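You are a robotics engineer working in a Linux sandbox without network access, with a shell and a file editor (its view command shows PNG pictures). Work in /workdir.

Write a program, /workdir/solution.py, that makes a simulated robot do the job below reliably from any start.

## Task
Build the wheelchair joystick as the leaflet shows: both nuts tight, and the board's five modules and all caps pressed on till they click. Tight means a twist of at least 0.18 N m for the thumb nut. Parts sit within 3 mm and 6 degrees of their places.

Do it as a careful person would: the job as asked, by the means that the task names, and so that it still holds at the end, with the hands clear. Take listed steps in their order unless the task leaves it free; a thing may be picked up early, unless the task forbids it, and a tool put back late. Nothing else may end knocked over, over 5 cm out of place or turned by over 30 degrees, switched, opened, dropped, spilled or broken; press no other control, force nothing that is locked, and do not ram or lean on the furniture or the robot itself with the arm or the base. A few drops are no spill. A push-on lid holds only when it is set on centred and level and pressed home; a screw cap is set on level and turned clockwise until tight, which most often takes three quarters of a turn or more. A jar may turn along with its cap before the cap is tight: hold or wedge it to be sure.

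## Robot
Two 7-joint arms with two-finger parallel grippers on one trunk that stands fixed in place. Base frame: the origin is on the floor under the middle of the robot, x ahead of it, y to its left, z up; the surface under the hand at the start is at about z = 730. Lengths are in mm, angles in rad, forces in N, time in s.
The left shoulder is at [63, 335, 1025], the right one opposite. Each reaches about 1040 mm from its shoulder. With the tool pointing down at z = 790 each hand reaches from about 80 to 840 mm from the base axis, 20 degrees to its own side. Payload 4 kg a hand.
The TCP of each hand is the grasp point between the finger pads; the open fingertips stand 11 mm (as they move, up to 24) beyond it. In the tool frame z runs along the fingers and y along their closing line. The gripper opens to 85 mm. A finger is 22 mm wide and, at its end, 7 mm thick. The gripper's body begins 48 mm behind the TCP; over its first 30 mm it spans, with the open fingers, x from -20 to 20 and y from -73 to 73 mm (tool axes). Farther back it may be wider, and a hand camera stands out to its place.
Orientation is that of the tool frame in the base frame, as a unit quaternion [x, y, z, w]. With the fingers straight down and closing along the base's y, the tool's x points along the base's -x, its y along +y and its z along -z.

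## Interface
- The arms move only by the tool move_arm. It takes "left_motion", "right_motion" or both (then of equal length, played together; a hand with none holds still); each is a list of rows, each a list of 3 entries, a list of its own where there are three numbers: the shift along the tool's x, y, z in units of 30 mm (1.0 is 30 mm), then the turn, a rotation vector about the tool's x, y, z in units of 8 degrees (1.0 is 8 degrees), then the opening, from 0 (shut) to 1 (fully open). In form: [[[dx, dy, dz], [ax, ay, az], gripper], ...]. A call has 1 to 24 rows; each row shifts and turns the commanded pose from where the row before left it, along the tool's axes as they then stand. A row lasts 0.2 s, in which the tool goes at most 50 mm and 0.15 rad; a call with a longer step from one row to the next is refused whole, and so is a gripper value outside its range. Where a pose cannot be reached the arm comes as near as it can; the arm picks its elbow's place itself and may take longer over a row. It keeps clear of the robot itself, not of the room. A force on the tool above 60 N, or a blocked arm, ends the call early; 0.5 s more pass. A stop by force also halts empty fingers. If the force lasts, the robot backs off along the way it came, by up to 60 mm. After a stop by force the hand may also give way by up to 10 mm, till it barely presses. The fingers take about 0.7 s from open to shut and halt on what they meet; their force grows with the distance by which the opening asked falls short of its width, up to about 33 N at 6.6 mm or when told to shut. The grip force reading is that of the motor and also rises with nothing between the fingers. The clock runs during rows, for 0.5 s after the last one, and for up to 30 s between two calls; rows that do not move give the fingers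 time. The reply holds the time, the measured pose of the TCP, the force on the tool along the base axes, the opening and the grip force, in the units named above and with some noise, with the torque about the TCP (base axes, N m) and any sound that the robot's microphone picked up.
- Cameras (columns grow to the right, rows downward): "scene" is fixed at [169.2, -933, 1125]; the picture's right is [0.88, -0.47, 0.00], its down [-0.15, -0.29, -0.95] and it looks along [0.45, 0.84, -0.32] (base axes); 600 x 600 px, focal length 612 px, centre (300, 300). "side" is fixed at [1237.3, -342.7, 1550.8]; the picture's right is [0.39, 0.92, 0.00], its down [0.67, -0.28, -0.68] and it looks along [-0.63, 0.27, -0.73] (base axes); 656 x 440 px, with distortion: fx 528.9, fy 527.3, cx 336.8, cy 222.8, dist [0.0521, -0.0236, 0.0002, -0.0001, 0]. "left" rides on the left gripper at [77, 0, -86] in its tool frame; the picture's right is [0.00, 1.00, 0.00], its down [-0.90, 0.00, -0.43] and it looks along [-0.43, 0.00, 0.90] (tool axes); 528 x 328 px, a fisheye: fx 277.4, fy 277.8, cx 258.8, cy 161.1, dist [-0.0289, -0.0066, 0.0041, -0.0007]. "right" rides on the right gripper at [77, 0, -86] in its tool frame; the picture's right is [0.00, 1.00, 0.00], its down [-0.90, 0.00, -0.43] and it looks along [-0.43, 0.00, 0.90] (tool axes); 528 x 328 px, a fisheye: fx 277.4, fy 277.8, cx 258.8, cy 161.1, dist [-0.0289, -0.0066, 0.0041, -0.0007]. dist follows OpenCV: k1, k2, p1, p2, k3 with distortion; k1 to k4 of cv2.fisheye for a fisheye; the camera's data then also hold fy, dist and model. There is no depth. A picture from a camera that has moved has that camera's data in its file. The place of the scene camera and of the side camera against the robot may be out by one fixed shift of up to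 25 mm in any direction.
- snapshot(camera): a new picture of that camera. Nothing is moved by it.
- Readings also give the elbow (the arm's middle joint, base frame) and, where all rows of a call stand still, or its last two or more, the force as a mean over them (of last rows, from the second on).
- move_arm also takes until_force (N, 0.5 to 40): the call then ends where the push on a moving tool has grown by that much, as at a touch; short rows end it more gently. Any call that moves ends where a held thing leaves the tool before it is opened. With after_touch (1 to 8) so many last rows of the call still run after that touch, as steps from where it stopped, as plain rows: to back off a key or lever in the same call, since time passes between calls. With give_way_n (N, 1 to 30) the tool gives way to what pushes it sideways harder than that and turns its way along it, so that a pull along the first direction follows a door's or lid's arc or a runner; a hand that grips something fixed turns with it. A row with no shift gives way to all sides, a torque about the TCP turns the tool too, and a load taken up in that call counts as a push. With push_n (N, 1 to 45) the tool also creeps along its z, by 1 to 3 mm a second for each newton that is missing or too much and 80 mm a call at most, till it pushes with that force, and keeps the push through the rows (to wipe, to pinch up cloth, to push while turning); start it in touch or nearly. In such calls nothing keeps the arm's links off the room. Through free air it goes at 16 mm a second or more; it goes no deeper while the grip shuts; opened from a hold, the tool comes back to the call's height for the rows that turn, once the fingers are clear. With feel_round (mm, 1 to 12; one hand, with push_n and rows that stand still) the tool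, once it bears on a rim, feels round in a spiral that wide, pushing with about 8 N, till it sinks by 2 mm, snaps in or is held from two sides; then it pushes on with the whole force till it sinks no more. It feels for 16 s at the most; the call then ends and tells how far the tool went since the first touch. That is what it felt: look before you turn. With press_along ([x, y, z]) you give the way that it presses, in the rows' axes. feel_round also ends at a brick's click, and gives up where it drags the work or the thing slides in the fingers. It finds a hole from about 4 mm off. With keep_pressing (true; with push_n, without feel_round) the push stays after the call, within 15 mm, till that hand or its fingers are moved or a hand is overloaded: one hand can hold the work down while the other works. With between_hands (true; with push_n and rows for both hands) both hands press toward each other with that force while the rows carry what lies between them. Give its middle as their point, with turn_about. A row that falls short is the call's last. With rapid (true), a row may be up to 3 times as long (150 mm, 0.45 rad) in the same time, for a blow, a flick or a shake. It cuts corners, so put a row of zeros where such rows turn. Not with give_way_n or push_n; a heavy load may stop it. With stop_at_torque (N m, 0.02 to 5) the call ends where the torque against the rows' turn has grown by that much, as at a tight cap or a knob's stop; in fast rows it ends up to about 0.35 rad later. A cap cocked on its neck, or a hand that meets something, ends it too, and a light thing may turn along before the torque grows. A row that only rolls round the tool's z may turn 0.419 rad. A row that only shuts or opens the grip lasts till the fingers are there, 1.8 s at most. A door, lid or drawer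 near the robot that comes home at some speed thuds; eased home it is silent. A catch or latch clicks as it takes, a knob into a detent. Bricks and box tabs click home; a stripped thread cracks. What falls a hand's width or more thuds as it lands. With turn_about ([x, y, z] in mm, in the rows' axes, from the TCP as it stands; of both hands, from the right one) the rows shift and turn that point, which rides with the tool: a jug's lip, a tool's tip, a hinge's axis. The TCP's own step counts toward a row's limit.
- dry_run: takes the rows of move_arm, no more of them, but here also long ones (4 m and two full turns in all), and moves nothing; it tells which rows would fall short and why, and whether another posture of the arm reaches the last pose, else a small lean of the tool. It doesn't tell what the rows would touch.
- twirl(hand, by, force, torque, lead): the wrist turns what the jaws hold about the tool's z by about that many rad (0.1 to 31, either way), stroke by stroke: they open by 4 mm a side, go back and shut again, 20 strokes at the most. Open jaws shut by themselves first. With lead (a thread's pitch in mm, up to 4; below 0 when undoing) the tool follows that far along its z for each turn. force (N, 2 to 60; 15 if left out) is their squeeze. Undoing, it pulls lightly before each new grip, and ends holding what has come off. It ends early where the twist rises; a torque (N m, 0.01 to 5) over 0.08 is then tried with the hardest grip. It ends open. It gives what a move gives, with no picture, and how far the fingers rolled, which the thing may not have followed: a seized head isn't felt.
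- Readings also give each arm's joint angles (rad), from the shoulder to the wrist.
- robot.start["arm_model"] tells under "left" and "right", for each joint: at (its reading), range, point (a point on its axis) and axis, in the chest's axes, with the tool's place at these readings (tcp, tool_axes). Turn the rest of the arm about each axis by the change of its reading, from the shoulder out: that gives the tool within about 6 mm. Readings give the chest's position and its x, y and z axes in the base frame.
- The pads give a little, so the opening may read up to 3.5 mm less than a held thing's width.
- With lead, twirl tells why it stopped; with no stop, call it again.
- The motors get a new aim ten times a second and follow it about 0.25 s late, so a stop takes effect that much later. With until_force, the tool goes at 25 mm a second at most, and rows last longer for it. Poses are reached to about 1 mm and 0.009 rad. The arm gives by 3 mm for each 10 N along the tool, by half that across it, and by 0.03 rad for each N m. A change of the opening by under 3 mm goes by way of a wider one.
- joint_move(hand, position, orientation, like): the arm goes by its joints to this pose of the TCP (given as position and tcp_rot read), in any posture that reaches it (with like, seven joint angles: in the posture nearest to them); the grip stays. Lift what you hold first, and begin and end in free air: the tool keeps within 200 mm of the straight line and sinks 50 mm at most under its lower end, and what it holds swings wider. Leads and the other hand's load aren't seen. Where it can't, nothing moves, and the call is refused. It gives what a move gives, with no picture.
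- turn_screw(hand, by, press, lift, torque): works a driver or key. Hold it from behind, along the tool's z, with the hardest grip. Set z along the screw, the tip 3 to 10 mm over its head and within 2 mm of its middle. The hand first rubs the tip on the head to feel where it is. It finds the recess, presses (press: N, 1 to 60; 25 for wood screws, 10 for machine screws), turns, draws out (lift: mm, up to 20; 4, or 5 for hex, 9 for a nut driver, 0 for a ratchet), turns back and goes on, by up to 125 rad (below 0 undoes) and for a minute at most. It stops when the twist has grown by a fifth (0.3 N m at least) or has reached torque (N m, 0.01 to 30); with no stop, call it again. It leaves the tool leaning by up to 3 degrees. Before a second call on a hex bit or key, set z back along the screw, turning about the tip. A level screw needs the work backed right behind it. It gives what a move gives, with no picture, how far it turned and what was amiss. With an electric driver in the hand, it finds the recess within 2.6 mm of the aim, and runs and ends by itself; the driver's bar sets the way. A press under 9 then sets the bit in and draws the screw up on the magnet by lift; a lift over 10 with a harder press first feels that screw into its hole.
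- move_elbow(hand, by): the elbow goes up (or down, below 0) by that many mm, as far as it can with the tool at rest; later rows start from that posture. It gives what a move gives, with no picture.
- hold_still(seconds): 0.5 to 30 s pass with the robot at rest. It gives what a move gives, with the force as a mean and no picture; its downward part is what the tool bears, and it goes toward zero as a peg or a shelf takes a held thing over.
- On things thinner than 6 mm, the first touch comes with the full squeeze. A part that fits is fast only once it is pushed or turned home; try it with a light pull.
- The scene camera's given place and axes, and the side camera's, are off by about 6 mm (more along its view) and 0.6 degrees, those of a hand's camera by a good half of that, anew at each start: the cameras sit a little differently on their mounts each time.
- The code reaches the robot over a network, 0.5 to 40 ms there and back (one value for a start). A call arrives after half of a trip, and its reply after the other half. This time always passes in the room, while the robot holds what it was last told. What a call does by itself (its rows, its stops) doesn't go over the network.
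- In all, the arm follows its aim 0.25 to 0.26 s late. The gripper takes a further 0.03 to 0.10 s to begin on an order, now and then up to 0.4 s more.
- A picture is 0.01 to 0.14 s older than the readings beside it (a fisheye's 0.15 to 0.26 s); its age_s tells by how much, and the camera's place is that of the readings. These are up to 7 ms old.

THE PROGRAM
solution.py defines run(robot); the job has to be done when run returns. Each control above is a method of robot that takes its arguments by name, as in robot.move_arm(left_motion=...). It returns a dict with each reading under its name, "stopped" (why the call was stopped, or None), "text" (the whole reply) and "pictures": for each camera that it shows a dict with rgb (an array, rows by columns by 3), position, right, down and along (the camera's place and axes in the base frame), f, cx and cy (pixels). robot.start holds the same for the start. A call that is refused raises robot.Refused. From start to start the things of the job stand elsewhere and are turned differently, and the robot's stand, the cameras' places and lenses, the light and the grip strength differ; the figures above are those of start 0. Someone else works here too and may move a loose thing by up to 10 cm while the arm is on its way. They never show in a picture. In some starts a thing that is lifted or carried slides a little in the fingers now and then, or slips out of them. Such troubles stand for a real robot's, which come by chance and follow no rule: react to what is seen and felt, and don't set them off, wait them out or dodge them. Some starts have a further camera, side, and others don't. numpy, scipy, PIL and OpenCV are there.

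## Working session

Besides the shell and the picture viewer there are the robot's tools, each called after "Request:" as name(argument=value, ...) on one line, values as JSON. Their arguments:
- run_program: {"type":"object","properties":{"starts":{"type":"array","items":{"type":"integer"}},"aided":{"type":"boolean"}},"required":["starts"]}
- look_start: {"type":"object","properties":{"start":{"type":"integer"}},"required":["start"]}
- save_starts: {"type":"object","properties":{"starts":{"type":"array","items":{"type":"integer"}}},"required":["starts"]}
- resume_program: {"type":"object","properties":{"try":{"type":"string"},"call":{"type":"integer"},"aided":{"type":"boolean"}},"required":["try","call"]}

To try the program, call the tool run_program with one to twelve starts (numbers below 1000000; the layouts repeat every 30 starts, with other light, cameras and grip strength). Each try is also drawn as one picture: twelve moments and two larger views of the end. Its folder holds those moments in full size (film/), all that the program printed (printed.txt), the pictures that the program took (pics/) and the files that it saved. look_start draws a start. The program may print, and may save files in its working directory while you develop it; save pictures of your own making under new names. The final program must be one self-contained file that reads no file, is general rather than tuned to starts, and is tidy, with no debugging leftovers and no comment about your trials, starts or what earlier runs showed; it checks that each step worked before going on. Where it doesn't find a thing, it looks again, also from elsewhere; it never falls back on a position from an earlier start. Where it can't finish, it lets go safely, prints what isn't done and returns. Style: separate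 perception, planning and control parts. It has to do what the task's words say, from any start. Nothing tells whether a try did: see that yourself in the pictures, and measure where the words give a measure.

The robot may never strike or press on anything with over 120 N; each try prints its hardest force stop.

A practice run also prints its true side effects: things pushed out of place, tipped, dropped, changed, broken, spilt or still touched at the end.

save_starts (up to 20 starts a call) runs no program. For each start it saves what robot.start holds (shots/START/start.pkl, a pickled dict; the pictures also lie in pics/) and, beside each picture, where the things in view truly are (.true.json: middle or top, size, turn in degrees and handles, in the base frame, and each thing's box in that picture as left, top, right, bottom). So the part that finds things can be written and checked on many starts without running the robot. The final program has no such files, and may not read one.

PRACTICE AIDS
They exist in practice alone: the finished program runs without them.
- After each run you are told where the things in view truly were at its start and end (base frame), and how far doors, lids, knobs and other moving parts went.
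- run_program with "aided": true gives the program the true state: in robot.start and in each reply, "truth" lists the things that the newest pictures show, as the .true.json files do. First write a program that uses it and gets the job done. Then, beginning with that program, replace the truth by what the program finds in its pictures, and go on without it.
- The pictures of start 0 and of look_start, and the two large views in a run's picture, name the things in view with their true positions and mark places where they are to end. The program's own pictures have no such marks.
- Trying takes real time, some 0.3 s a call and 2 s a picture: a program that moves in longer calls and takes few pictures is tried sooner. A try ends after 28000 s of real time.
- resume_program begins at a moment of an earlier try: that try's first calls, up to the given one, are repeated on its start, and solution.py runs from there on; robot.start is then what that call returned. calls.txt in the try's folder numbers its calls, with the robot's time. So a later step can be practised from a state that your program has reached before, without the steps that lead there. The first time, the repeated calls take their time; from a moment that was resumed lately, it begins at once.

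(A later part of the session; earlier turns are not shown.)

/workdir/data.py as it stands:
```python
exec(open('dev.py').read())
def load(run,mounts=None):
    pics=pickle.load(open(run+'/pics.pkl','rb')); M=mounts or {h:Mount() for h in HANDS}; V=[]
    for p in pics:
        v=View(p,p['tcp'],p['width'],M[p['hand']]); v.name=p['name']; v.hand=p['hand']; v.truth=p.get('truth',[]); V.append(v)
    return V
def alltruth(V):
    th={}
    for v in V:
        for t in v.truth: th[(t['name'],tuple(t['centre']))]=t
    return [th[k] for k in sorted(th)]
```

```bash
cd /workdir && ls && wc -l src/*.py && cat mk.sh
```

```text
brief.sh
data.py
dev.py
dev1.py
dev_shapes.py
devlog.py
ds.py
e1.py
ed.py
ex1.py
ex2.py
ex3.py
exlib.py
exlib2.py
fake.py
geo.py
lg.sh
lg2.sh
mk.sh
mklay.py
mkset.py
pics
runs
rv.py
shots
show.py
solution.py
spies.py
src
src_016
src_017
src_019
src_020
src_021
src_023
start0
t1.py
t10.py
t11.py
t12.py
t13.py
t14.py
t15.py
t16.py
t17.py
t18.py
t19.py
t2.py
t20.py
t21.py
t22.py
t23.py
t24.py
t25.py
t26.py
t27.py
t28.py
t29.py
t3.py
t30.py
t31.py
t32.py
t33.py
t34.py
t35.py
t36.py
t37.py
t38.py
t39.py
t4.py
t40.py
t41.py
t42.py
t43.py
t44.py
t45.py
t46.py
t47.py
t48.py
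t49.py
t5.py
t50.py
t51.py
t52.py
t53.py
t54.py
t55.py
t56.py
t57.py
t58.py
t59.py
t6.py
t60.py
t61.py
t62.py
t63.py
t7.py
t8.py
t9.py
tmp
x1.py
x2.py
x3.py
x4.py
x5.py
x6.py
    81 src/00_head.py
   160 src/10_shape.py
   329 src/20_parts.py
   167 src/30_view.py
   252 src/32_find.py
   232 src/34_measure.py
    49 src/36_fallen.py
   448 src/50_plan.py
   167 src/60_control.py
   502 src/70_job.py
  2387 total
#!/bin/sh
# mk.sh [dev]: builds solution.py
cd /workdir; python3 - "$@" <<'P'
import sys,glob
s='\n\n'.join(open(f).read().rstrip('\n')+'\n' for f in sorted(glob.glob('src/*.py')))
if len(sys.argv)>1:
    s+=open('devlog.py').read().replace("exec(open('/workdir/spies.py').read())",open('spies.py').read())
    for f in sys.argv[2:]: s+='\n'+open(f).read()
open('solution.py','w').write(s); print(len(s.splitlines()),'lines')
P
```

```bash
cd /workdir && export OMP_NUM_THREADS=1 OPENBLAS_NUM_THREADS=1 && (time timeout 560 python3 fake.py 1) 2>&1 | tail -40
```

```text
Fitted the stick unit.
Fitted the centring cone.
Fitted the circuit board.
Fitted the buzzer.
Fitted the fuse.
Fitted the radio module.
Fitted the display.
Fitted the relay.
Fitted the cover.
Setback: the first thumb nut did not go onto its seat.
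   FAKE dropped second thumb nut 2.1999999999989086
Fitted the first thumb nut.
Setback: the second thumb nut did not go onto its seat.
   FAKE dropped first thumb nut 2.1999988907141415
Fitted the second thumb nut.
Fitted the blue cap.
Fitted the red cap.
Fitted the green cap.
Fitted the yellow cap.
Fitted the gaiter.
Fitted the gaiter ring.
Fitted the handle.
Fitted the handle cap.
The joystick is built.
LAYOUT 1 cpu 309 t 954 snaps 109 lifts 69 bad [] hits {}

real	5m10.121s
user	5m8.524s
sys	0m1.158s
```

```bash
cd /workdir && cat src/00_head.py src/10_shape.py src/30_view.py
```

```text
"""Builds the wheelchair joystick of the leaflet with two arms and their hand cameras.

The file has five parts: the shapes of the things, perception (finds and measures them in
pictures), planning (grasps, free places, routes), control (moves the arms) and the job.
Lengths are in mm, angles in rad, forces in N. A pose is a 4 x 4 matrix in the base frame.
"""
import itertools
import math
from dataclasses import dataclass, field, replace
from functools import cached_property, lru_cache

import cv2
import numpy as np
from scipy import ndimage
from scipy.optimize import linear_sum_assignment
from scipy.spatial.transform import Rotation

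TABLE = 730.0
HANDS = ("left", "right")
UP = np.array([0.0, 0.0, 1.0])


# ======================================================================================
# Geometry
# ======================================================================================

def wrap(angle, period=2 * math.pi):
    return (angle + period / 2) % period - period / 2


def pose(x=0.0, y=0.0, z=0.0, yaw=0.0):
    c, s = math.cos(yaw), math.sin(yaw)
    return np.array([[c, -s, 0, x], [s, c, 0, y], [0, 0, 1, z], [0, 0, 0, 1.0]])


def rigid(shift=(0, 0, 0), turn=(0, 0, 0)):
    """The pose with this shift and this rotation vector."""
    T = np.eye(4)
    T[:3, :3] = cv2.Rodrigues(np.asarray(turn, float))[0]
    T[:3, 3] = shift
    return T


def tilted(tilt, spin=0.0):
    """The turn by spin about the vertical and then by tilt about y."""
    return rigid(turn=(0, tilt, 0)) @ pose(yaw=spin)


def inverse(T):
    out = np.eye(4)
    out[:3, :3] = T[:3, :3].T
    out[:3, 3] = -T[:3, :3].T @ T[:3, 3]
    return out


def apply(T, points):
    return np.asarray(points, float) @ T[:3, :3].T + T[:3, 3]


def shifted(T, shift):
    out = T.copy()
    out[:3, 3] += shift
    return out


def turn_of(T):
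    return Rotation.from_matrix(T[:3, :3]).as_rotvec()


def yaw_of(T):
    return math.atan2(T[1, 0], T[0, 0])


def lean_of(T):
    return math.acos(min(1.0, max(-1.0, T[2, 2])))


def unit(v):
    return v / (np.linalg.norm(v, axis=-1, keepdims=True) + 1e-12)


# ======================================================================================
# Shapes: boxes and turned profiles, in a frame at the middle of each thing's foot
# ======================================================================================

def hit_boxes(boxes, eye, rays):
    """Distance (nan for a miss) and normal where each ray meets its box."""
    t = ((boxes - eye) / rays[:, None]).T
    near, far = np.minimum(t[:, 0], t[:, 1]), np.maximum(t[:, 0], t[:, 1])
    enter = np.maximum(np.maximum(near[0], near[1]), near[2])
    leave = np.minimum(np.minimum(far[0], far[1]), far[2])
    return np.where(enter < leave, enter, np.nan), (near == enter).T


def hit_rings(rings, eye, rays):
    """Distance (nan for a miss) and normal where each ray meets its slice of a cone."""
    (x, y, r0, z0, r1, z1), (dx, dy, dz) = rings.T, rays.T
    z1 = np.where(z0 == z1, z0 + np.abs(r1 - r0) / 500, z1)
    ex, ey, slope = eye[0] - x, eye[1] - y, (r1 - r0) / (z1 - z0)
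    r = r0 + slope * (eye[2] - z0)
    a, b = dx * dx + dy * dy - (slope * dz) ** 2 + 1e-12, ex * dx + ey * dy - r * slope * dz
    square = b * b - a * (ex * ex + ey * ey - r * r)
    roots = (np.array([[-1.0], [1.0]]) * np.sqrt(np.where(square > 0, square, np.nan)) - b) / a
    heights = eye[2] + roots * dz
    t = np.fmin(*np.where((heights - z0) * (heights - z1) <= 0, roots, np.nan))
    return t, np.column_stack([ex + t * dx, ey + t * dy, -slope * (r + slope * t * dz)])


class Shape:
    """A rigid thing as coloured boxes and rings, which can be ray traced and has edges."""

    def __init__(self, spacing=1.6):
        self.spacing = spacing
        self.blocks, self.slices, self.lines, self.circles = [], [], [], []

    def block(self, x, y, z, colour):
        """A box without edges of its own; x, y and z are pairs of limits."""
        self.blocks.append((np.array([x, y, z], float).T, colour))
        return self

    def outline(self, x, y, z):
        corners = np.array([(x[0], y[0], z), (x[1], y[0], z), (x[1], y[1], z), (x[0], y[1], z)], float)
        self.lines += [corners[[i - 1, i]] for i in range(4)]
        return self

    def cage(self, x, y, z):
        self.lines += [np.array([(a, b, z[0]), (a, b, z[1])], float) for a in x for b in y]
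        return self.outline(x, y, z[0]).outline(x, y, z[1])

    def box(self, x, y, z, colour):
        return self.block(x, y, z, colour).cage(x, y, z)

    def label(self, x, y, z, colour):
        return self.block(x, y, (z - 0.1, z + 0.05), colour).outline(x, y, z + 0.05)

    def frame(self, x, y, z, wall, colour):
        """Four walls round the opening x by y, with a lead-in at the top."""
        xo, yo = (x[0] - wall, x[1] + wall), (y[0] - wall, y[1] + wall)
        throat = z[1] - 1.5
        for thick, zs in ((wall, (z[0], throat)), (wall / 3, (throat, z[1]))):
            for side in (0, 1):
                inward = thick if side == 0 else -thick
                self.block(sorted((xo[side], xo[side] + inward)), yo, zs, colour)
                self.block(xo, sorted((yo[side], yo[side] + inward)), zs, colour)
        return self.cage(xo, yo, z).outline(x, y, z[0]).outline(x, y, throat)

    def turned(self, x, y, profile, colour):
        """A surface round the vertical through (x, y); the profile lists (radius, height)."""
        self.slices += [(np.array([x, y, *a, *b], float), colour) for a, b in zip(profile, profile[1:])]
        self.circles += [np.array([x, y, z, r], float) for r, z in profile if r > 0]
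        return self

    def spot(self, x, y, radius, z, colour):
        return self.turned(x, y, [(radius, z + 0.08), (0, z + 0.08)], colour)

    def joined(self, other, shift):
        """A new shape of this one and the other, shifted."""
        both, (x, y, z) = Shape(self.spacing), shift
        both.blocks = self.blocks + [(box + shift, colour) for box, colour in other.blocks]
        both.slices = self.slices + [(ring + (x, y, 0, z, 0, z), colour) for ring, colour in other.slices]
        both.lines = self.lines + [line + shift for line in other.lines]
        both.circles = self.circles + [circle + (x, y, z, 0) for circle in other.circles]
        return both.finish()

    def finish(self):
        self.boxes = np.array([box for box, _ in self.blocks]).reshape(-1, 2, 3)
        self.rings = np.array([ring for ring, _ in self.slices]).reshape(-1, 6)
        self.colours = np.array([colour for _, colour in self.blocks + self.slices], float)
        x, y, r0, z0, r1, z1 = self.rings.T
        outer = np.maximum(r0, r1)
        self.centres = np.vstack([self.boxes.mean(1), np.c_[x, y, (z0 + z1) / 2]])
        self.halves = np.vstack([(self.boxes[:, 1] - self.boxes[:, 0]) / 2, np.c_[outer, 0 * x, abs(z1 - z0) / 2]])
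        points, tangents = [], []
        for a, b in self.lines:
            count = int(np.clip(np.linalg.norm(b - a) / self.spacing, 2, 60))
            points.append(a + np.outer((np.arange(count) + 0.5) / count, b - a))
            tangents.append(np.tile(unit(b - a), (count, 1)))
        for x, y, z, r in self.circles:
            angles = np.linspace(0, 2 * math.pi, int(np.clip(6.3 * r / self.spacing, 10, 60)), False)
            c, s = np.cos(angles), np.sin(angles)
            points.append(np.c_[x + r * c, y + r * s, np.full_like(c, z)])
            tangents.append(np.c_[-s, c, 0 * c])
        self.points, self.tangents = np.vstack(points), np.vstack(tangents)
        self.low, self.high = self.points.min(0), self.points.max(0)
        self.corners = np.array(list(itertools.product(*zip(self.low, self.high))))
        self.middle = (self.low + self.high) / 2
        self.radius = np.linalg.norm(self.points - self.middle, axis=1).max() + 1
        return self

    def edges(self, eye):
        """Points and directions of the creases and of the outlines as seen from eye."""
        points, tangents = [self.points], [self.tangents]
        for x, y, r0, z0, r1, z1 in self.rings:
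            if abs(z1 - z0) < 3.5:
                continue
            away = math.hypot(eye[0] - x, eye[1] - y)
            cosine = (r0 + (r1 - r0) * (eye[2] - z0) / (z1 - z0)) / max(away, 1e-6)
            if abs(cosine) > 0.97:
                continue
            share = np.linspace(0, 1, int(np.clip(abs(z1 - z0) / self.spacing, 2, 20)) + 2)[1:-1]
            for side in (-1, 1):
                angle = math.atan2(eye[1] - y, eye[0] - x) + side * math.acos(cosine)
                a, b = (np.array([x + r * math.cos(angle), y + r * math.sin(angle), z])
                        for r, z in ((r0, z0), (r1, z1)))
                points.append(a + np.outer(share, b - a))
                tangents.append(np.tile(unit(b - a), (len(share), 1)))
        return np.vstack(points), np.vstack(tangents)

    def trace(self, eye, rays):
        """The rays from eye that meet the shape, with the distance, colour and normal of the first hit."""
        towards = self.centres - eye
        piece, ray = np.nonzero((towards @ rays.T) ** 2 > (towards ** 2 - self.halves ** 2).sum(1)[:, None])
        along, count = rays[ray] + 1e-12, np.searchsorted(piece, len(self.boxes))
        distance, normal = map(np.concatenate, zip(
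            hit_boxes(self.boxes[piece[:count]], eye, along[:count]),
            hit_rings(self.rings[piece[count:] - len(self.boxes)], eye, along[count:])))
        depth = np.full(len(rays), np.inf)
        hits = np.flatnonzero(distance > 0)
        np.minimum.at(depth, ray[hits], distance[hits])
        first = hits[distance[hits] == depth[ray[hits]]]
        facing = -np.sign((normal[first] * along[first]).sum(1, keepdims=True))
        return ray[first], distance[first], self.colours[piece[first]], unit(normal[first]) * facing

    def distance(self, points, most):
        """How near the nearest of the points comes to the shape, up to most; rings count as solid."""
        points = points[((points > self.low - most) & (points < self.high + most)).all(1)]
        if not len(points):
            return most
        x, y, z = np.abs(points.T[:, None] - self.centres.T[:, :, None])
        rings = slice(len(self.boxes), None)
        x[rings], y[rings] = np.hypot(x[rings], y[rings]), 0
        outside = sum(np.maximum(d - half[:, None], 0) ** 2 for d, half in zip((x, y, z), self.halves.T))
        return min(most, math.sqrt(outside.min()))


def gap(a, at_a, b, at_b, most):
    """The distance between two shapes at their poses, up to most; zero if they meet."""
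    a_in_b = inverse(at_b) @ at_a
    if np.linalg.norm(np.maximum(np.abs(apply(a_in_b, a.middle) - b.middle) - b.high + b.middle, 0)) > a.radius + most:
        return most
    return min(b.distance(apply(a_in_b, a.points), most), a.distance(apply(inverse(a_in_b), b.points), most))
# ======================================================================================
# Perception: pictures, and what a scene of shapes would look like in them
# ======================================================================================

CAMERA_PLACE = np.array([77.0, 0.0, -86.0])
CAMERA_AXES = np.array([[0, -0.9026, -0.4305], [1, 0, 0], [0, -0.4305, 0.9026]])
HUES = np.array([[0.707, 0.408], [-0.707, 0.408], [0.0, -0.816]])
BRIGHTEST = 254.0                   # where the channels of a picture clip


def render(scene, eye, rays):
    """Distance, colour and index into scene (a list of shape and pose; -1: table) along rays."""
    depth = np.where(rays[:, 2] < -1e-3, (TABLE - eye[2]) / np.minimum(rays[:, 2], -1e-3), 1e5) + 0.01
    colour, owner = np.tile(TABLE_TOP, (len(rays), 1)), np.full(len(rays), -1)
    for index, (shape, T) in enumerate(scene):
        towards = apply(T, shape.middle) - eye
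        near = np.flatnonzero(towards @ towards - (rays @ towards) ** 2 < shape.radius ** 2)
        if len(near):
            hit, distance, paint, normal = shape.trace(apply(inverse(T), eye), rays[near] @ T[:3, :3])
            first = distance < depth[near[hit]]
            light = 0.6 + 0.4 * (normal[first] @ T[2, :3])
            hit = near[hit[first]]
            depth[hit], colour[hit], owner[hit] = distance[first], paint[first] * light[:, None], index
    return depth, colour, owner


def features(colours):
    """Colours, as shares of the table's, turned into brightness and two hues that are zero on the table."""
    level = colours.mean(-1, keepdims=True)
    hue = 5 * (colours @ HUES) / (level + 0.25)
    hue /= 1 + np.linalg.norm(hue, axis=-1, keepdims=True)
    return np.concatenate([level - 1, hue], -1).astype(np.float32)


def blur(image, sigma):
    return cv2.GaussianBlur(image.astype(np.float32), (0, 0), sigma)


def as_table(colours, table):
    """How much light table of that colour would need to look like colours, and how unlike them it would still be."""
    light = (colours / table).max(-1)
    misfit = (colours / np.minimum(light[..., None] * table, BRIGHTEST)).std(-1)
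    return np.where(colours.max(-1) < BRIGHTEST - 4, (colours / table).mean(-1), light), misfit


class Mount:
    """Where a hand camera sits on its tool, and the tint that the table has in its pictures; both are calibrated."""

    def __init__(self):
        self.pose, self.tint = np.eye(4), TABLE_TOP / TABLE_TOP[1]
        self.pose[:3, :3], self.pose[:3, 3] = Rotation.from_matrix(CAMERA_AXES).as_matrix(), CAMERA_PLACE


class View:
    """One picture of a hand camera, with the pose and the opening of its tool, and what that carries."""

    def __init__(self, picture, position, opening, mount, load=()):
        self.rgb = picture["rgb"].astype(np.float32)
        self.focal = np.array([picture["f"], picture["fy"]])
        self.centre = np.array([picture["cx"], picture["cy"]])
        self.distortion = np.array(picture["dist"], float)
        axes = np.column_stack([picture["right"], picture["down"], picture["along"]])
        self.tool = np.eye(4)
        self.tool[:3, :3] = Rotation.from_matrix(axes @ CAMERA_AXES.T).as_matrix()
        self.tool[:3, 3] = position
        self.opening, self.mount = opening, mount
        self.carried = [(shape, self.tool @ hold) for shape, hold in load]

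    @property
    def pose(self):
        return self.tool @ self.mount.pose

    @property
    def eye(self):
        return self.pose[:3, 3]

    def _bend(self, angle):
        return angle * np.polyval(np.r_[self.distortion[::-1], 1.0], angle * angle)

    def pixels(self, local):
        """Pixels of points that are given in the camera's own frame."""
        across = np.hypot(local[..., 0], local[..., 1]) + 1e-9
        scale = self._bend(np.minimum(np.arctan2(across, local[..., 2]), 1.5)) / across
        return local[..., :2] * scale[..., None] * self.focal + self.centre

    def project(self, points):
        return self.pixels(apply(inverse(self.pose), points))

    def rays(self, pixels):
        plane = (np.asarray(pixels, float) - self.centre) / self.focal
        bent = np.linalg.norm(plane, axis=-1, keepdims=True) + 1e-9
        angles = np.linspace(0, 1.5, 300)
        angle = np.interp(bent, self._bend(angles), angles)
        return np.concatenate([plane / bent * np.sin(angle), np.cos(angle)], -1) @ self.pose[:3, :3].T

    def sample(self, image, pixels):
        grid = np.ascontiguousarray(pixels, np.float32).reshape(len(pixels), -1, 2)
        values = cv2.remap(image, grid, None, cv2.INTER_CUBIC, borderMode=cv2.BORDER_CONSTANT)
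        return values.reshape(pixels.shape[:-1] + image.shape[2:])

    def shows(self, pixels):
        """Whether pixels lie inside the picture and its dark corners, and not on the hand or what it carries."""
        return self.sample(self.unmasked, pixels) > 0.9

    @cached_property
    def coarse_pixels(self):
        rows, columns = self.rgb.shape[:2]
        return np.stack(np.meshgrid(np.arange(0.5, columns, 2), np.arange(0.5, rows, 2)), -1)

    def full_size(self, coarse):
        return cv2.resize(coarse.astype(np.float32), self.rgb.shape[1::-1])

    @cached_property
    def unmasked(self):
        pixels, hand = self.coarse_pixels, [(hand_shape(round(self.opening), 2.0), self.tool)]
        owner = render(hand + self.carried, self.eye, self.rays(pixels).reshape(-1, 3))[2].reshape(pixels.shape[:2])
        free = (owner < 0) & ~ndimage.binary_dilation(owner > 0, iterations=2)
        free &= np.linalg.norm(pixels - self.centre, axis=-1) < 268
        free[[0, -1]] = free[:, [0, -1]] = False
        return self.full_size(free)

    @cached_property
    def features(self):
        return features(self.rgb / np.minimum(self.backdrop, BRIGHTEST))

    def table_at(self, point):
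        """The colour, before clipping, that bare table has where the picture shows point."""
        column, row = np.clip(self.project(point[None])[0], 0, np.subtract(self.rgb.shape[1::-1], 1)).astype(int)
        return self.backdrop[row, column]

    def smooth(self):
        return np.minimum(blur(self.rgb, 1.5), BRIGHTEST) + 1e-3

    def central(self):
        """The pixels that look towards the middle of the table."""
        rays = self.rays(self.coarse_pixels)
        ground = self.eye + rays * (TABLE - self.eye[2]) / np.minimum(rays[..., 2:], -1e-3)
        return self.full_size((np.abs(ground[..., :2] - (580, 0)) < (220, 450)).all(-1)) * self.unmasked > 0.9

    def table_colour(self, smooth):
        """The colour of the well-lit table, from pixels of about its tint that are not clipped."""
        light, misfit = as_table(smooth, self.mount.tint)
        chosen, whole = self.unmasked > 0.9, smooth.max(-1) < BRIGHTEST - 4
        lit = light > max(90, 0.55 * np.percentile(light[chosen], 85))
        for test in (lit & (misfit < 0.021), whole, self.central()):
            if (chosen & test).sum() > 1000:
                chosen &= test
        chosen &= light >= np.median(light[chosen])
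        return np.median(np.where(whole[chosen, None], smooth[chosen], light[chosen, None] * self.mount.tint), 0)

    @cached_property
    def backdrop(self):
        """What the picture would look like with nothing but bare table in it, if its channels did not clip."""
        smooth = self.smooth()
        table = self.table_colour(smooth)
        light, misfit = as_table(smooth, table)
        bare = (misfit < 0.021) & (light > 0.6) & (light < 1.3 + 0.3 * (table.max() > 225)) & (self.unmasked > 0.9)
        return ((blur(light * bare, 16) + 0.02) / (blur(bare, 16) + 0.02))[..., None] * table


def calibrate_tint(views):
    """Takes the commonest tint of what is bright, but not clipped, in a camera's overviews for the table's."""
    colours = np.vstack([view.smooth()[view.central()] for view in views])
    colours = colours[(colours[:, 1] > 0.65 * np.median(colours[:, 1])) & (colours.max(1) < BRIGHTEST - 4)]
    counts, reds, blues = np.histogram2d(*(colours[:, ::2] / colours[:, 1:2]).T, 120, ((0.7, 1.3), (0.6, 1.2)))
    i, j = np.unravel_index(blur(counts, 3).argmax(), counts.shape)
    views[0].mount.tint = np.array([reds[i:i + 2].mean(), 1, blues[j:j + 2].mean()])
```

```bash
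cd /workdir && cat src/20_parts.py
```

```text
# ======================================================================================
# The parts of the joystick, the other things on the table, and the robot's hand
# ======================================================================================

TABLE_TOP = np.array([200.0, 194.0, 174.0])
STEEL, GREY, DARK, BLACK = (222, 225, 227), (146, 148, 151), (95, 97, 100), (70, 71, 71)
WHITE, LABEL, HOLE, SHADE = (242, 244, 240), (225, 225, 228), (28, 25, 18), (45, 45, 40)
RED, ORANGE, YELLOW, BRASS = (196, 74, 70), (238, 135, 68), (242, 215, 82), (230, 198, 108)
GREEN, LACQUER, LIGHT_GREEN = (78, 172, 104), (83, 129, 96), (165, 210, 182)
BLUE, WOOD = (84, 116, 186), (196, 152, 108)

STICK_X, STUD_X, BOARD_X, THREAD_PITCH = -55.0, 102.0, 32.0, 1.25
LEAFLET_WIDTH, LEAFLET_HEIGHT, LEAFLET_LEAN = 420.0, 297.0, 0.4
SMALL = 25.0                        # the radius under which a part may fall over in any way
LARGE = 100.0                       # the radius from which a part seldom fits into a close view
CAP_PLACES = {"blue": (36, 15, BLUE), "red": (64, 15, RED), "green": (36, -15, GREEN), "yellow": (64, -15, YELLOW)}


def span(size, middle=0.0):
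    return middle - size / 2, middle + size / 2


def base_shape():
    shape = Shape().box(span(239.6), span(59.6), (2, 10), STEEL)
    shape.frame(span(37.4, STICK_X), span(37.4), (10, 18.5), 2.7, BLACK)
    for x in (-STUD_X, STUD_X):
        shape.turned(x, 0, [(6.8, 10), (6.8, 43.3), (4, 43.3), (4, 59), (2.8, 61), (0, 61)], STEEL)
    for x in (-23, 85):
        for y in (-16.4, 16.4):
            shape.turned(x, y, [(4.3, 10), (4.3, 17.8), (0, 17.8)], BRASS)
        shape.turned(x, -16.4, [(1.9, 17.8), (1.9, 25), (0, 25)], STEEL)
    return shape


def board_shape():
    shape = Shape().box(span(122), span(46), (0, 2.5), LACQUER)
    for x, length, width, colour in ((-36, 23, 33, BLACK), (-10, 17.1, 25.1, BLUE), (36, 9.1, 22, RED),
                                     (51.5, 9.1, 19.1, WHITE)):
        shape.frame(span(length, x), span(width), (2.5, 7.6), 2.2, colour)
    return shape.turned(15, 0, [(12.8, 2.5), (12.8, 7.6), (10.6, 6.1), (10.6, 2.5)], YELLOW)


def cover_shape():
    shape = Shape().box(span(239.6), span(59.6), (0, 37), DARK).label(span(26, -4), span(36), 37, SHADE)
    shape.spot(STICK_X, 0, 15, 37, SHADE).spot(-STUD_X, 0, 4.7, 37, HOLE).spot(STUD_X, 0, 4.7, 37, HOLE)
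    for x, y, _ in CAP_PLACES.values():
        shape.turned(x, y, [(2.9, 37), (2.9, 43.5), (2, 45), (0, 45)], WHITE)
    return shape


def stick_shape():
    return Shape().box(span(35.7), span(35.7), (0, 21), GREY).turned(
        0, 0, [(5, 21), (5, 70), (3.4, 70), (3.4, 92), (2, 94), (0, 94)], STEEL)


def module_shape(size, colour, label, label_colour=LABEL):
    return Shape().box(span(size[0]), span(size[1]), (0, size[2]), colour).label(
        span(label[0]), span(label[1]), size[2], label_colour)


def handle_shape():
    shape = Shape().box(span(26), span(85), (0, 12), ORANGE).spot(0, 0, 4, 12, (80, 35, 18))
    for y in (-38, 38):
        shape.box(span(26), span(9, y), (12, 36), ORANGE)
    return shape


def round_shape(profile, colour, holes=(0, 0), hole_colour=HOLE):
    """A turned part; holes are the radii of the holes in its foot and in its top."""
    heights = 0, profile[-1][1]
    shape = Shape().turned(0, 0, [(holes[0], heights[0]), *profile, (holes[1], heights[1])], colour)
    for radius, height in zip(holes, heights):
        if radius:
            shape.spot(0, 0, radius, height, hole_colour)
    return shape


def nut_shape():
    shape = Shape().turned(0, 0, [(4.7, 0), (12.7, 0), (12.7, 13.6), (7, 13.6)], BLACK)
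    shape.turned(0, 0, [(7, 13.6), (4.7, 13.6)], BRASS)
    return shape.spot(0, 0, 4.7, 13.6, HOLE).spot(0, 0, 4.7, 0, (95, 70, 25))


def rest_shape():
    """The wooden rest on which the circuit board lies at first."""
    shape = Shape().box(span(67), span(12), (0, 7), WOOD)
    for x in (-39, 39):
        shape.box(span(11, x), span(70), (0, 14), WOOD)
    return shape


def leaflet_shape():
    """The leaflet with the stand behind it, in the frame of the leaning sheet."""
    return Shape(7).box((-3, 110), span(LEAFLET_WIDTH + 10), (0, LEAFLET_HEIGHT + 5), WHITE)


@dataclass(eq=False)
class Thing:
    """Something on the table. Its pose is where it is believed to be, or None if that is unknown."""
    name: str
    shape: Shape
    period: float = 2 * math.pi     # the turn after which it looks the same; 0 if it is round
    floors: tuple = (0.0,)          # the heights above the table at which it may lie
    pose: np.ndarray = None
    last_place: np.ndarray = None   # where it last was for certain, if it has been lost or set down
    ruled_out: list = field(default_factory=list)   # places where a close look did not show it
    perched: bool = False           # it has fallen onto the assembly
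    uprightness: float = 1.0        # how much speaks for its standing upright rather than on its top

    def __post_init__(self):
        self.shape.finish()

    def stances(self):
        """The ways in which it may lie on the table, at the origin."""
        return [pose(z=TABLE + floor) for floor in self.floors]

    def resting(self, T):
        """The stance that has the turn of T."""
        turn = rigid(turn=turn_of(T))
        return shifted(turn, UP * (TABLE - apply(turn, self.shape.points)[:, 2].min()))

    def repeat(self, T):
        """The turn about the vertical after which it looks the same when it lies as in T."""
        return self.period if abs(T[2, 2]) > 0.9 else 2 * math.pi

    def equivalents(self, T):
        """The poses that come to the same as T."""
        return [T @ pose(yaw=yaw) for yaw in np.arange(0, 6.28, self.period or math.pi / 12)]

    def doubts(self, T):
        """How often it has been believed to be about at T and then was not."""
        return sum(math.dist(place, T[:2, 3]) < 30 for place in self.ruled_out)

    def lose(self, refuted=False):
        if self.pose is not None:
            self.ruled_out += [self.pose[:2, 3]] * refuted
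            self.last_place = self.pose[:3, 3] if self.last_place is None else self.last_place
            self.pose, self.perched = None, False


@dataclass(frozen=True)
class Grip:
    """A way to hold an upright part, in its own frame."""
    width: float                    # its size between the fingers
    height: float = 2.0             # of the fingertips
    x: float = 0.0
    yaw: float = 0.0                # of the tool, or that plus pi
    y: float = 0.0                  # a grip off to the side will do for carrying only


@dataclass(eq=False)
class Part(Thing):
    """A part of the joystick, with the way in which it is gripped and fitted."""
    seat: np.ndarray = None         # its place in the frame of the base
    carrier: str = None             # the part that guides it, if that is not the base
    grips: tuple = ()               # the best first
    rim: tuple = (2, 20)            # the heights over its seat between which it can catch on a rim
    slack: float = 2.2              # how much higher than planned the hand may stop with the part home
    clicks: bool = False
    thread: float = 0.0             # how far it is screwed down
    falls: tuple = ()               # tilts and spins in which it may come to lie, if it is not small
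    lifted: bool = False
    dropped: bool = False
    on_stud: bool = False           # a nut that was found on its stud, but is not known to be tight
    fitted: bool = False
    attempts: int = 0

    @property
    def on_stick(self):
        return self.carrier == "stick unit"

    @property
    def lies_loose(self):
        """Whether nothing but its weight keeps it on its seat."""
        return not (self.clicks or self.thread)

    def stances(self):
        """A part that has been lost may also lie on a side or on its top."""
        if self.last_place is None:
            return super().stances()
        falls = list(self.falls)
        if self.shape.radius < SMALL:
            falls = [(math.pi / 2, spin) for spin in sorted({grip.yaw for grip in self.grips})] + [(math.pi, 0)]
        return super().stances() + [self.resting(tilted(tilt, spin)) for tilt, spin in falls]

    def take_up(self):
        self.dropped |= lean_of(self.pose) > 0.3
        self.pose = self.last_place = None
        self.ruled_out, self.uprightness, self.lifted, self.perched = [], 1.0, True, False

    def tumbles(self):
        """The turns, but for those about the vertical, in which it may come to lie on top of other things."""
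        if self.shape.radius > 60:
            return [tilted(*fall) for fall in ((0, 0), *self.falls)]
        return [tilted(tilt, spin) for tilt in np.linspace(0, math.pi, 5)
                for spin in ((0, math.pi / 2) if self.period and 0 < tilt < 3 else (0,))]


def make_parts():
    """The parts in the order of the leaflet."""
    half, quarter, on_stick = math.pi, math.pi / 2, dict(carrier="stick unit", rim=(12, 80))
    parts = [
        Part("base", base_shape(), seat=pose(), grips=[Grip(60, 2.5)]),
        Part("stick unit", stick_shape(), quarter, seat=pose(STICK_X, 0, 10.2), grips=[Grip(10, 36)],
             falls=[(quarter, 0)]),
        Part("centring cone", round_shape([(12, 0), (12, 8.7), (9, 12.7)], WHITE, (5.5, 5.5), (90, 89, 86)), 0,
             seat=pose(STICK_X, 0, 31.8), grips=[Grip(24.3)], **on_stick),
        Part("circuit board", board_shape(), floors=(14, 0), seat=pose(BOARD_X, 0, 18.2),
             grips=[Grip(46, -4), Grip(29.2, 3.2, -7)]),
        Part("buzzer", round_shape([(9.9, 0), (9.9, 15.8)], YELLOW, (0, 1.7)), 0, seat=pose(BOARD_X + 15, 0, 21.1),
             carrier="circuit board", grips=[Grip(20, 7.5)], clicks=True)]
    for name, shape, x, grips in (
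            ("fuse", module_shape((7.7, 20.6, 19), RED, (4.8, 12.7)), 36, [Grip(20.8, 8), Grip(8, 8, 0, quarter)]),
            ("radio module", module_shape((7.7, 17.7, 20.7), WHITE, (4.8, 11)), 51.5,
             [Grip(18, 8, 3), Grip(8, 8, 0, quarter)]),
            ("display", module_shape((21.8, 31.8, 28), BLACK, (11.7, 24.6), LIGHT_GREEN), -36,
             [Grip(32, 12), Grip(22, 12, 0, quarter)]),
            ("relay", module_shape((15.8, 23.7, 18.7), BLUE, (9.8, 14.4)), -10, [Grip(24, 8), Grip(16, 8, 0, quarter)])):
        parts.append(Part(name, shape, half, seat=pose(BOARD_X + x, 0, 21.1), carrier="circuit board", grips=grips,
                          clicks=True))
    parts.append(Part("cover", cover_shape(), seat=pose(0, 0, 10.4), grips=[Grip(60, 17, 5)], slack=7,
                      falls=[(quarter, quarter), (quarter, -quarter), (half + 0.05, 0)]))
    for name, x in (("first thumb nut", STUD_X), ("second thumb nut", -STUD_X)):
        parts.append(Part(name, nut_shape(), 0, seat=pose(x, 0, 47.5), grips=[Grip(25.5)], thread=8))
    for name, (x, y, colour) in CAP_PLACES.items():
        shape = round_shape([(8.9, 0), (8.9, 12), (7.5, 14)], colour, (3.8, 0), np.multiply(colour, 0.35))
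        parts.append(Part(name + " cap", shape, 0, seat=pose(x, y, 48.5), carrier="cover",
                          grips=[Grip(17.8), Grip(17.8, 2, 5)], clicks=True))
    return parts + [
        Part("gaiter", round_shape([(24, 0), (24, 3), (18, 3), (8.5, 31)], BLACK, (0, 5.7), (10, 10, 10)), 0,
             seat=pose(STICK_X, 0, 47.6), grips=[Grip(34.7, 4.5)], falls=[(2.06, 0), (half, 0)], **on_stick),
        Part("gaiter ring", Shape().turned(0, 0, [(27, 0), (27, 11), (20, 11), (20, 0)], WHITE), 0,
             seat=pose(STICK_X, 0, 50.7), grips=[Grip(53.7)], **on_stick),
        Part("handle", handle_shape(), half, seat=pose(STICK_X, 0, 80.6),
             grips=[Grip(26, yaw=quarter), Grip(9, 18, y=38)], falls=[(quarter, 0), (half, 0)], **on_stick),
        Part("handle cap", round_shape([(9.8, 0), (9.8, 15.7), (8.3, 18)], BLACK, (4.2, 0), (8, 8, 8)), 0,
             seat=pose(STICK_X, 0, 93.3), carrier="stick unit", grips=[Grip(20, 4)], clicks=True)]


class Scene:
    """What is believed about the things on the table. Fitted parts belong to the shape of the base."""

    def __init__(self):
        self.parts = make_parts()
        self.base, self.bare_base = self.parts[0], self.parts[0].shape
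        self.rest = Thing("board rest", rest_shape(), math.pi)
        self.leaflet = Thing("leaflet", leaflet_shape())
        self.area = None            # a polygon inside which there is known to be table

    def part(self, name):
        return next(part for part in self.parts if part.name == name)

    def loose(self):
        return [part for part in self.parts if not part.fitted]

    def shapes(self, *but):
        """The shape and the pose of all that is known to be there."""
        return [(thing.shape, thing.pose) for thing in (*self.loose(), self.rest, self.leaflet)
                if thing.pose is not None and thing not in but]

    def hideouts(self):
        """The shape and the pose of the space in which each lost part may be."""
        return [(drum_shape(round(part.shape.radius) + 100, round(part.shape.high[2] + part.floors[0])),
                 pose(*part.last_place[:2], TABLE))
                for part in self.loose() if part.pose is None and part.last_place is not None]

    def assembly(self, but):
        """The base and what is fitted to it, piece by piece."""
        return [(self.bare_base, self.base.pose)] + [
            (part.shape, self.base.pose @ part.seat) for part in self.parts if part.fitted and part is not but]

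    def exposed(self):
        """The fitted parts that a knock could throw off their seats."""
        cover = self.part("cover")
        if cover.fitted:
            return [] if self.part("first thumb nut").fitted else [cover]
        return [part for part in self.parts if part.fitted and part.lies_loose]

    def note_rest(self):
        """The rest is under the circuit board if that lies at its height and has not been lifted yet."""
        board, height = self.part("circuit board"), self.rest.shape.high[2]
        if board.pose is not None and not board.lifted and abs(board.pose[2, 3] - TABLE - height) < 1:
            self.rest.pose = shifted(board.pose, -UP * height)

    def attach(self, part):
        part.fitted, part.pose = True, None
        self.base.shape = self.base.shape.joined(part.shape, part.seat[:3, 3])

    def detach(self, part):
        """Takes back a part that is not on its seat after all."""
        part.fitted, part.last_place, self.base.shape = False, (self.base.pose @ part.seat)[:3, 3], self.bare_base
        for other in self.parts:
            if other.fitted:
                self.attach(other)


def finger_tip(opening):
    """How far the fingertips stand beyond the TCP; their links swing on an arc."""
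    return math.sqrt(57.15 ** 2 - (opening / 2 - 4.9) ** 2) - 32.4


@lru_cache(maxsize=None)
def hand_shape(opening, margin=0.0):
    """The fingers, their links and the palm in the tool frame, grown by margin."""
    shape, half, tip = Shape(4), opening / 2, finger_tip(opening)
    swing = math.acos((half - 4.9) / 57.15) - math.radians(56.2)
    joint, elbow = np.array([half + 25.7, tip - 50]), np.array([30.6 + 31.8 * math.cos(swing), 31.8 * math.sin(swing) - 82.4])
    pieces = [(11, half, half + 7.5, tip - 37, tip), (8, half, half + 11.3, tip - 11, tip - 7.5),
              (8, half, half + 13, tip - 37, tip - 11),
              (14, half + 8, half + 22, tip - 46, tip - 32), (20, half - 2, half + 20, tip - 52, tip - 37),
              (14, half + 8, half + 32, tip - 58, tip - 42), (20, 0, half / 2 + 40, -95, -52)]
    pieces += [(14, y - 20, y + 6.5, z - 6.5, z + 6.5) for y, z in np.linspace(joint, elbow, 4)[1:]]
    for depth, inner, outer, back, front in pieces:
        for side in (-1, 1):
            shape.box(span(2 * (depth + margin)), sorted((side * (inner - margin), side * (outer + margin))),
                      (back - margin, front + margin), BLACK)
    return shape.finish()


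@lru_cache(maxsize=None)
def drum_shape(radius, height):
    return Shape(8).turned(0, 0, [(radius, 0), (radius, height), (0, height)], GREY).finish()


@lru_cache(maxsize=None)
def wrist_shape():
    """What lies behind the palm in the tool frame: the camera, the gripper's body and the wrist."""
    return Shape(8).box((20, 100), span(44), (-125, -70), BLACK).box((20, 75), span(92), (-195, -160), WHITE).turned(
        0, 0, [(44, -78), (44, -160), (50, -160), (50, -260), (60, -260), (60, -360)], BLACK).finish()
```

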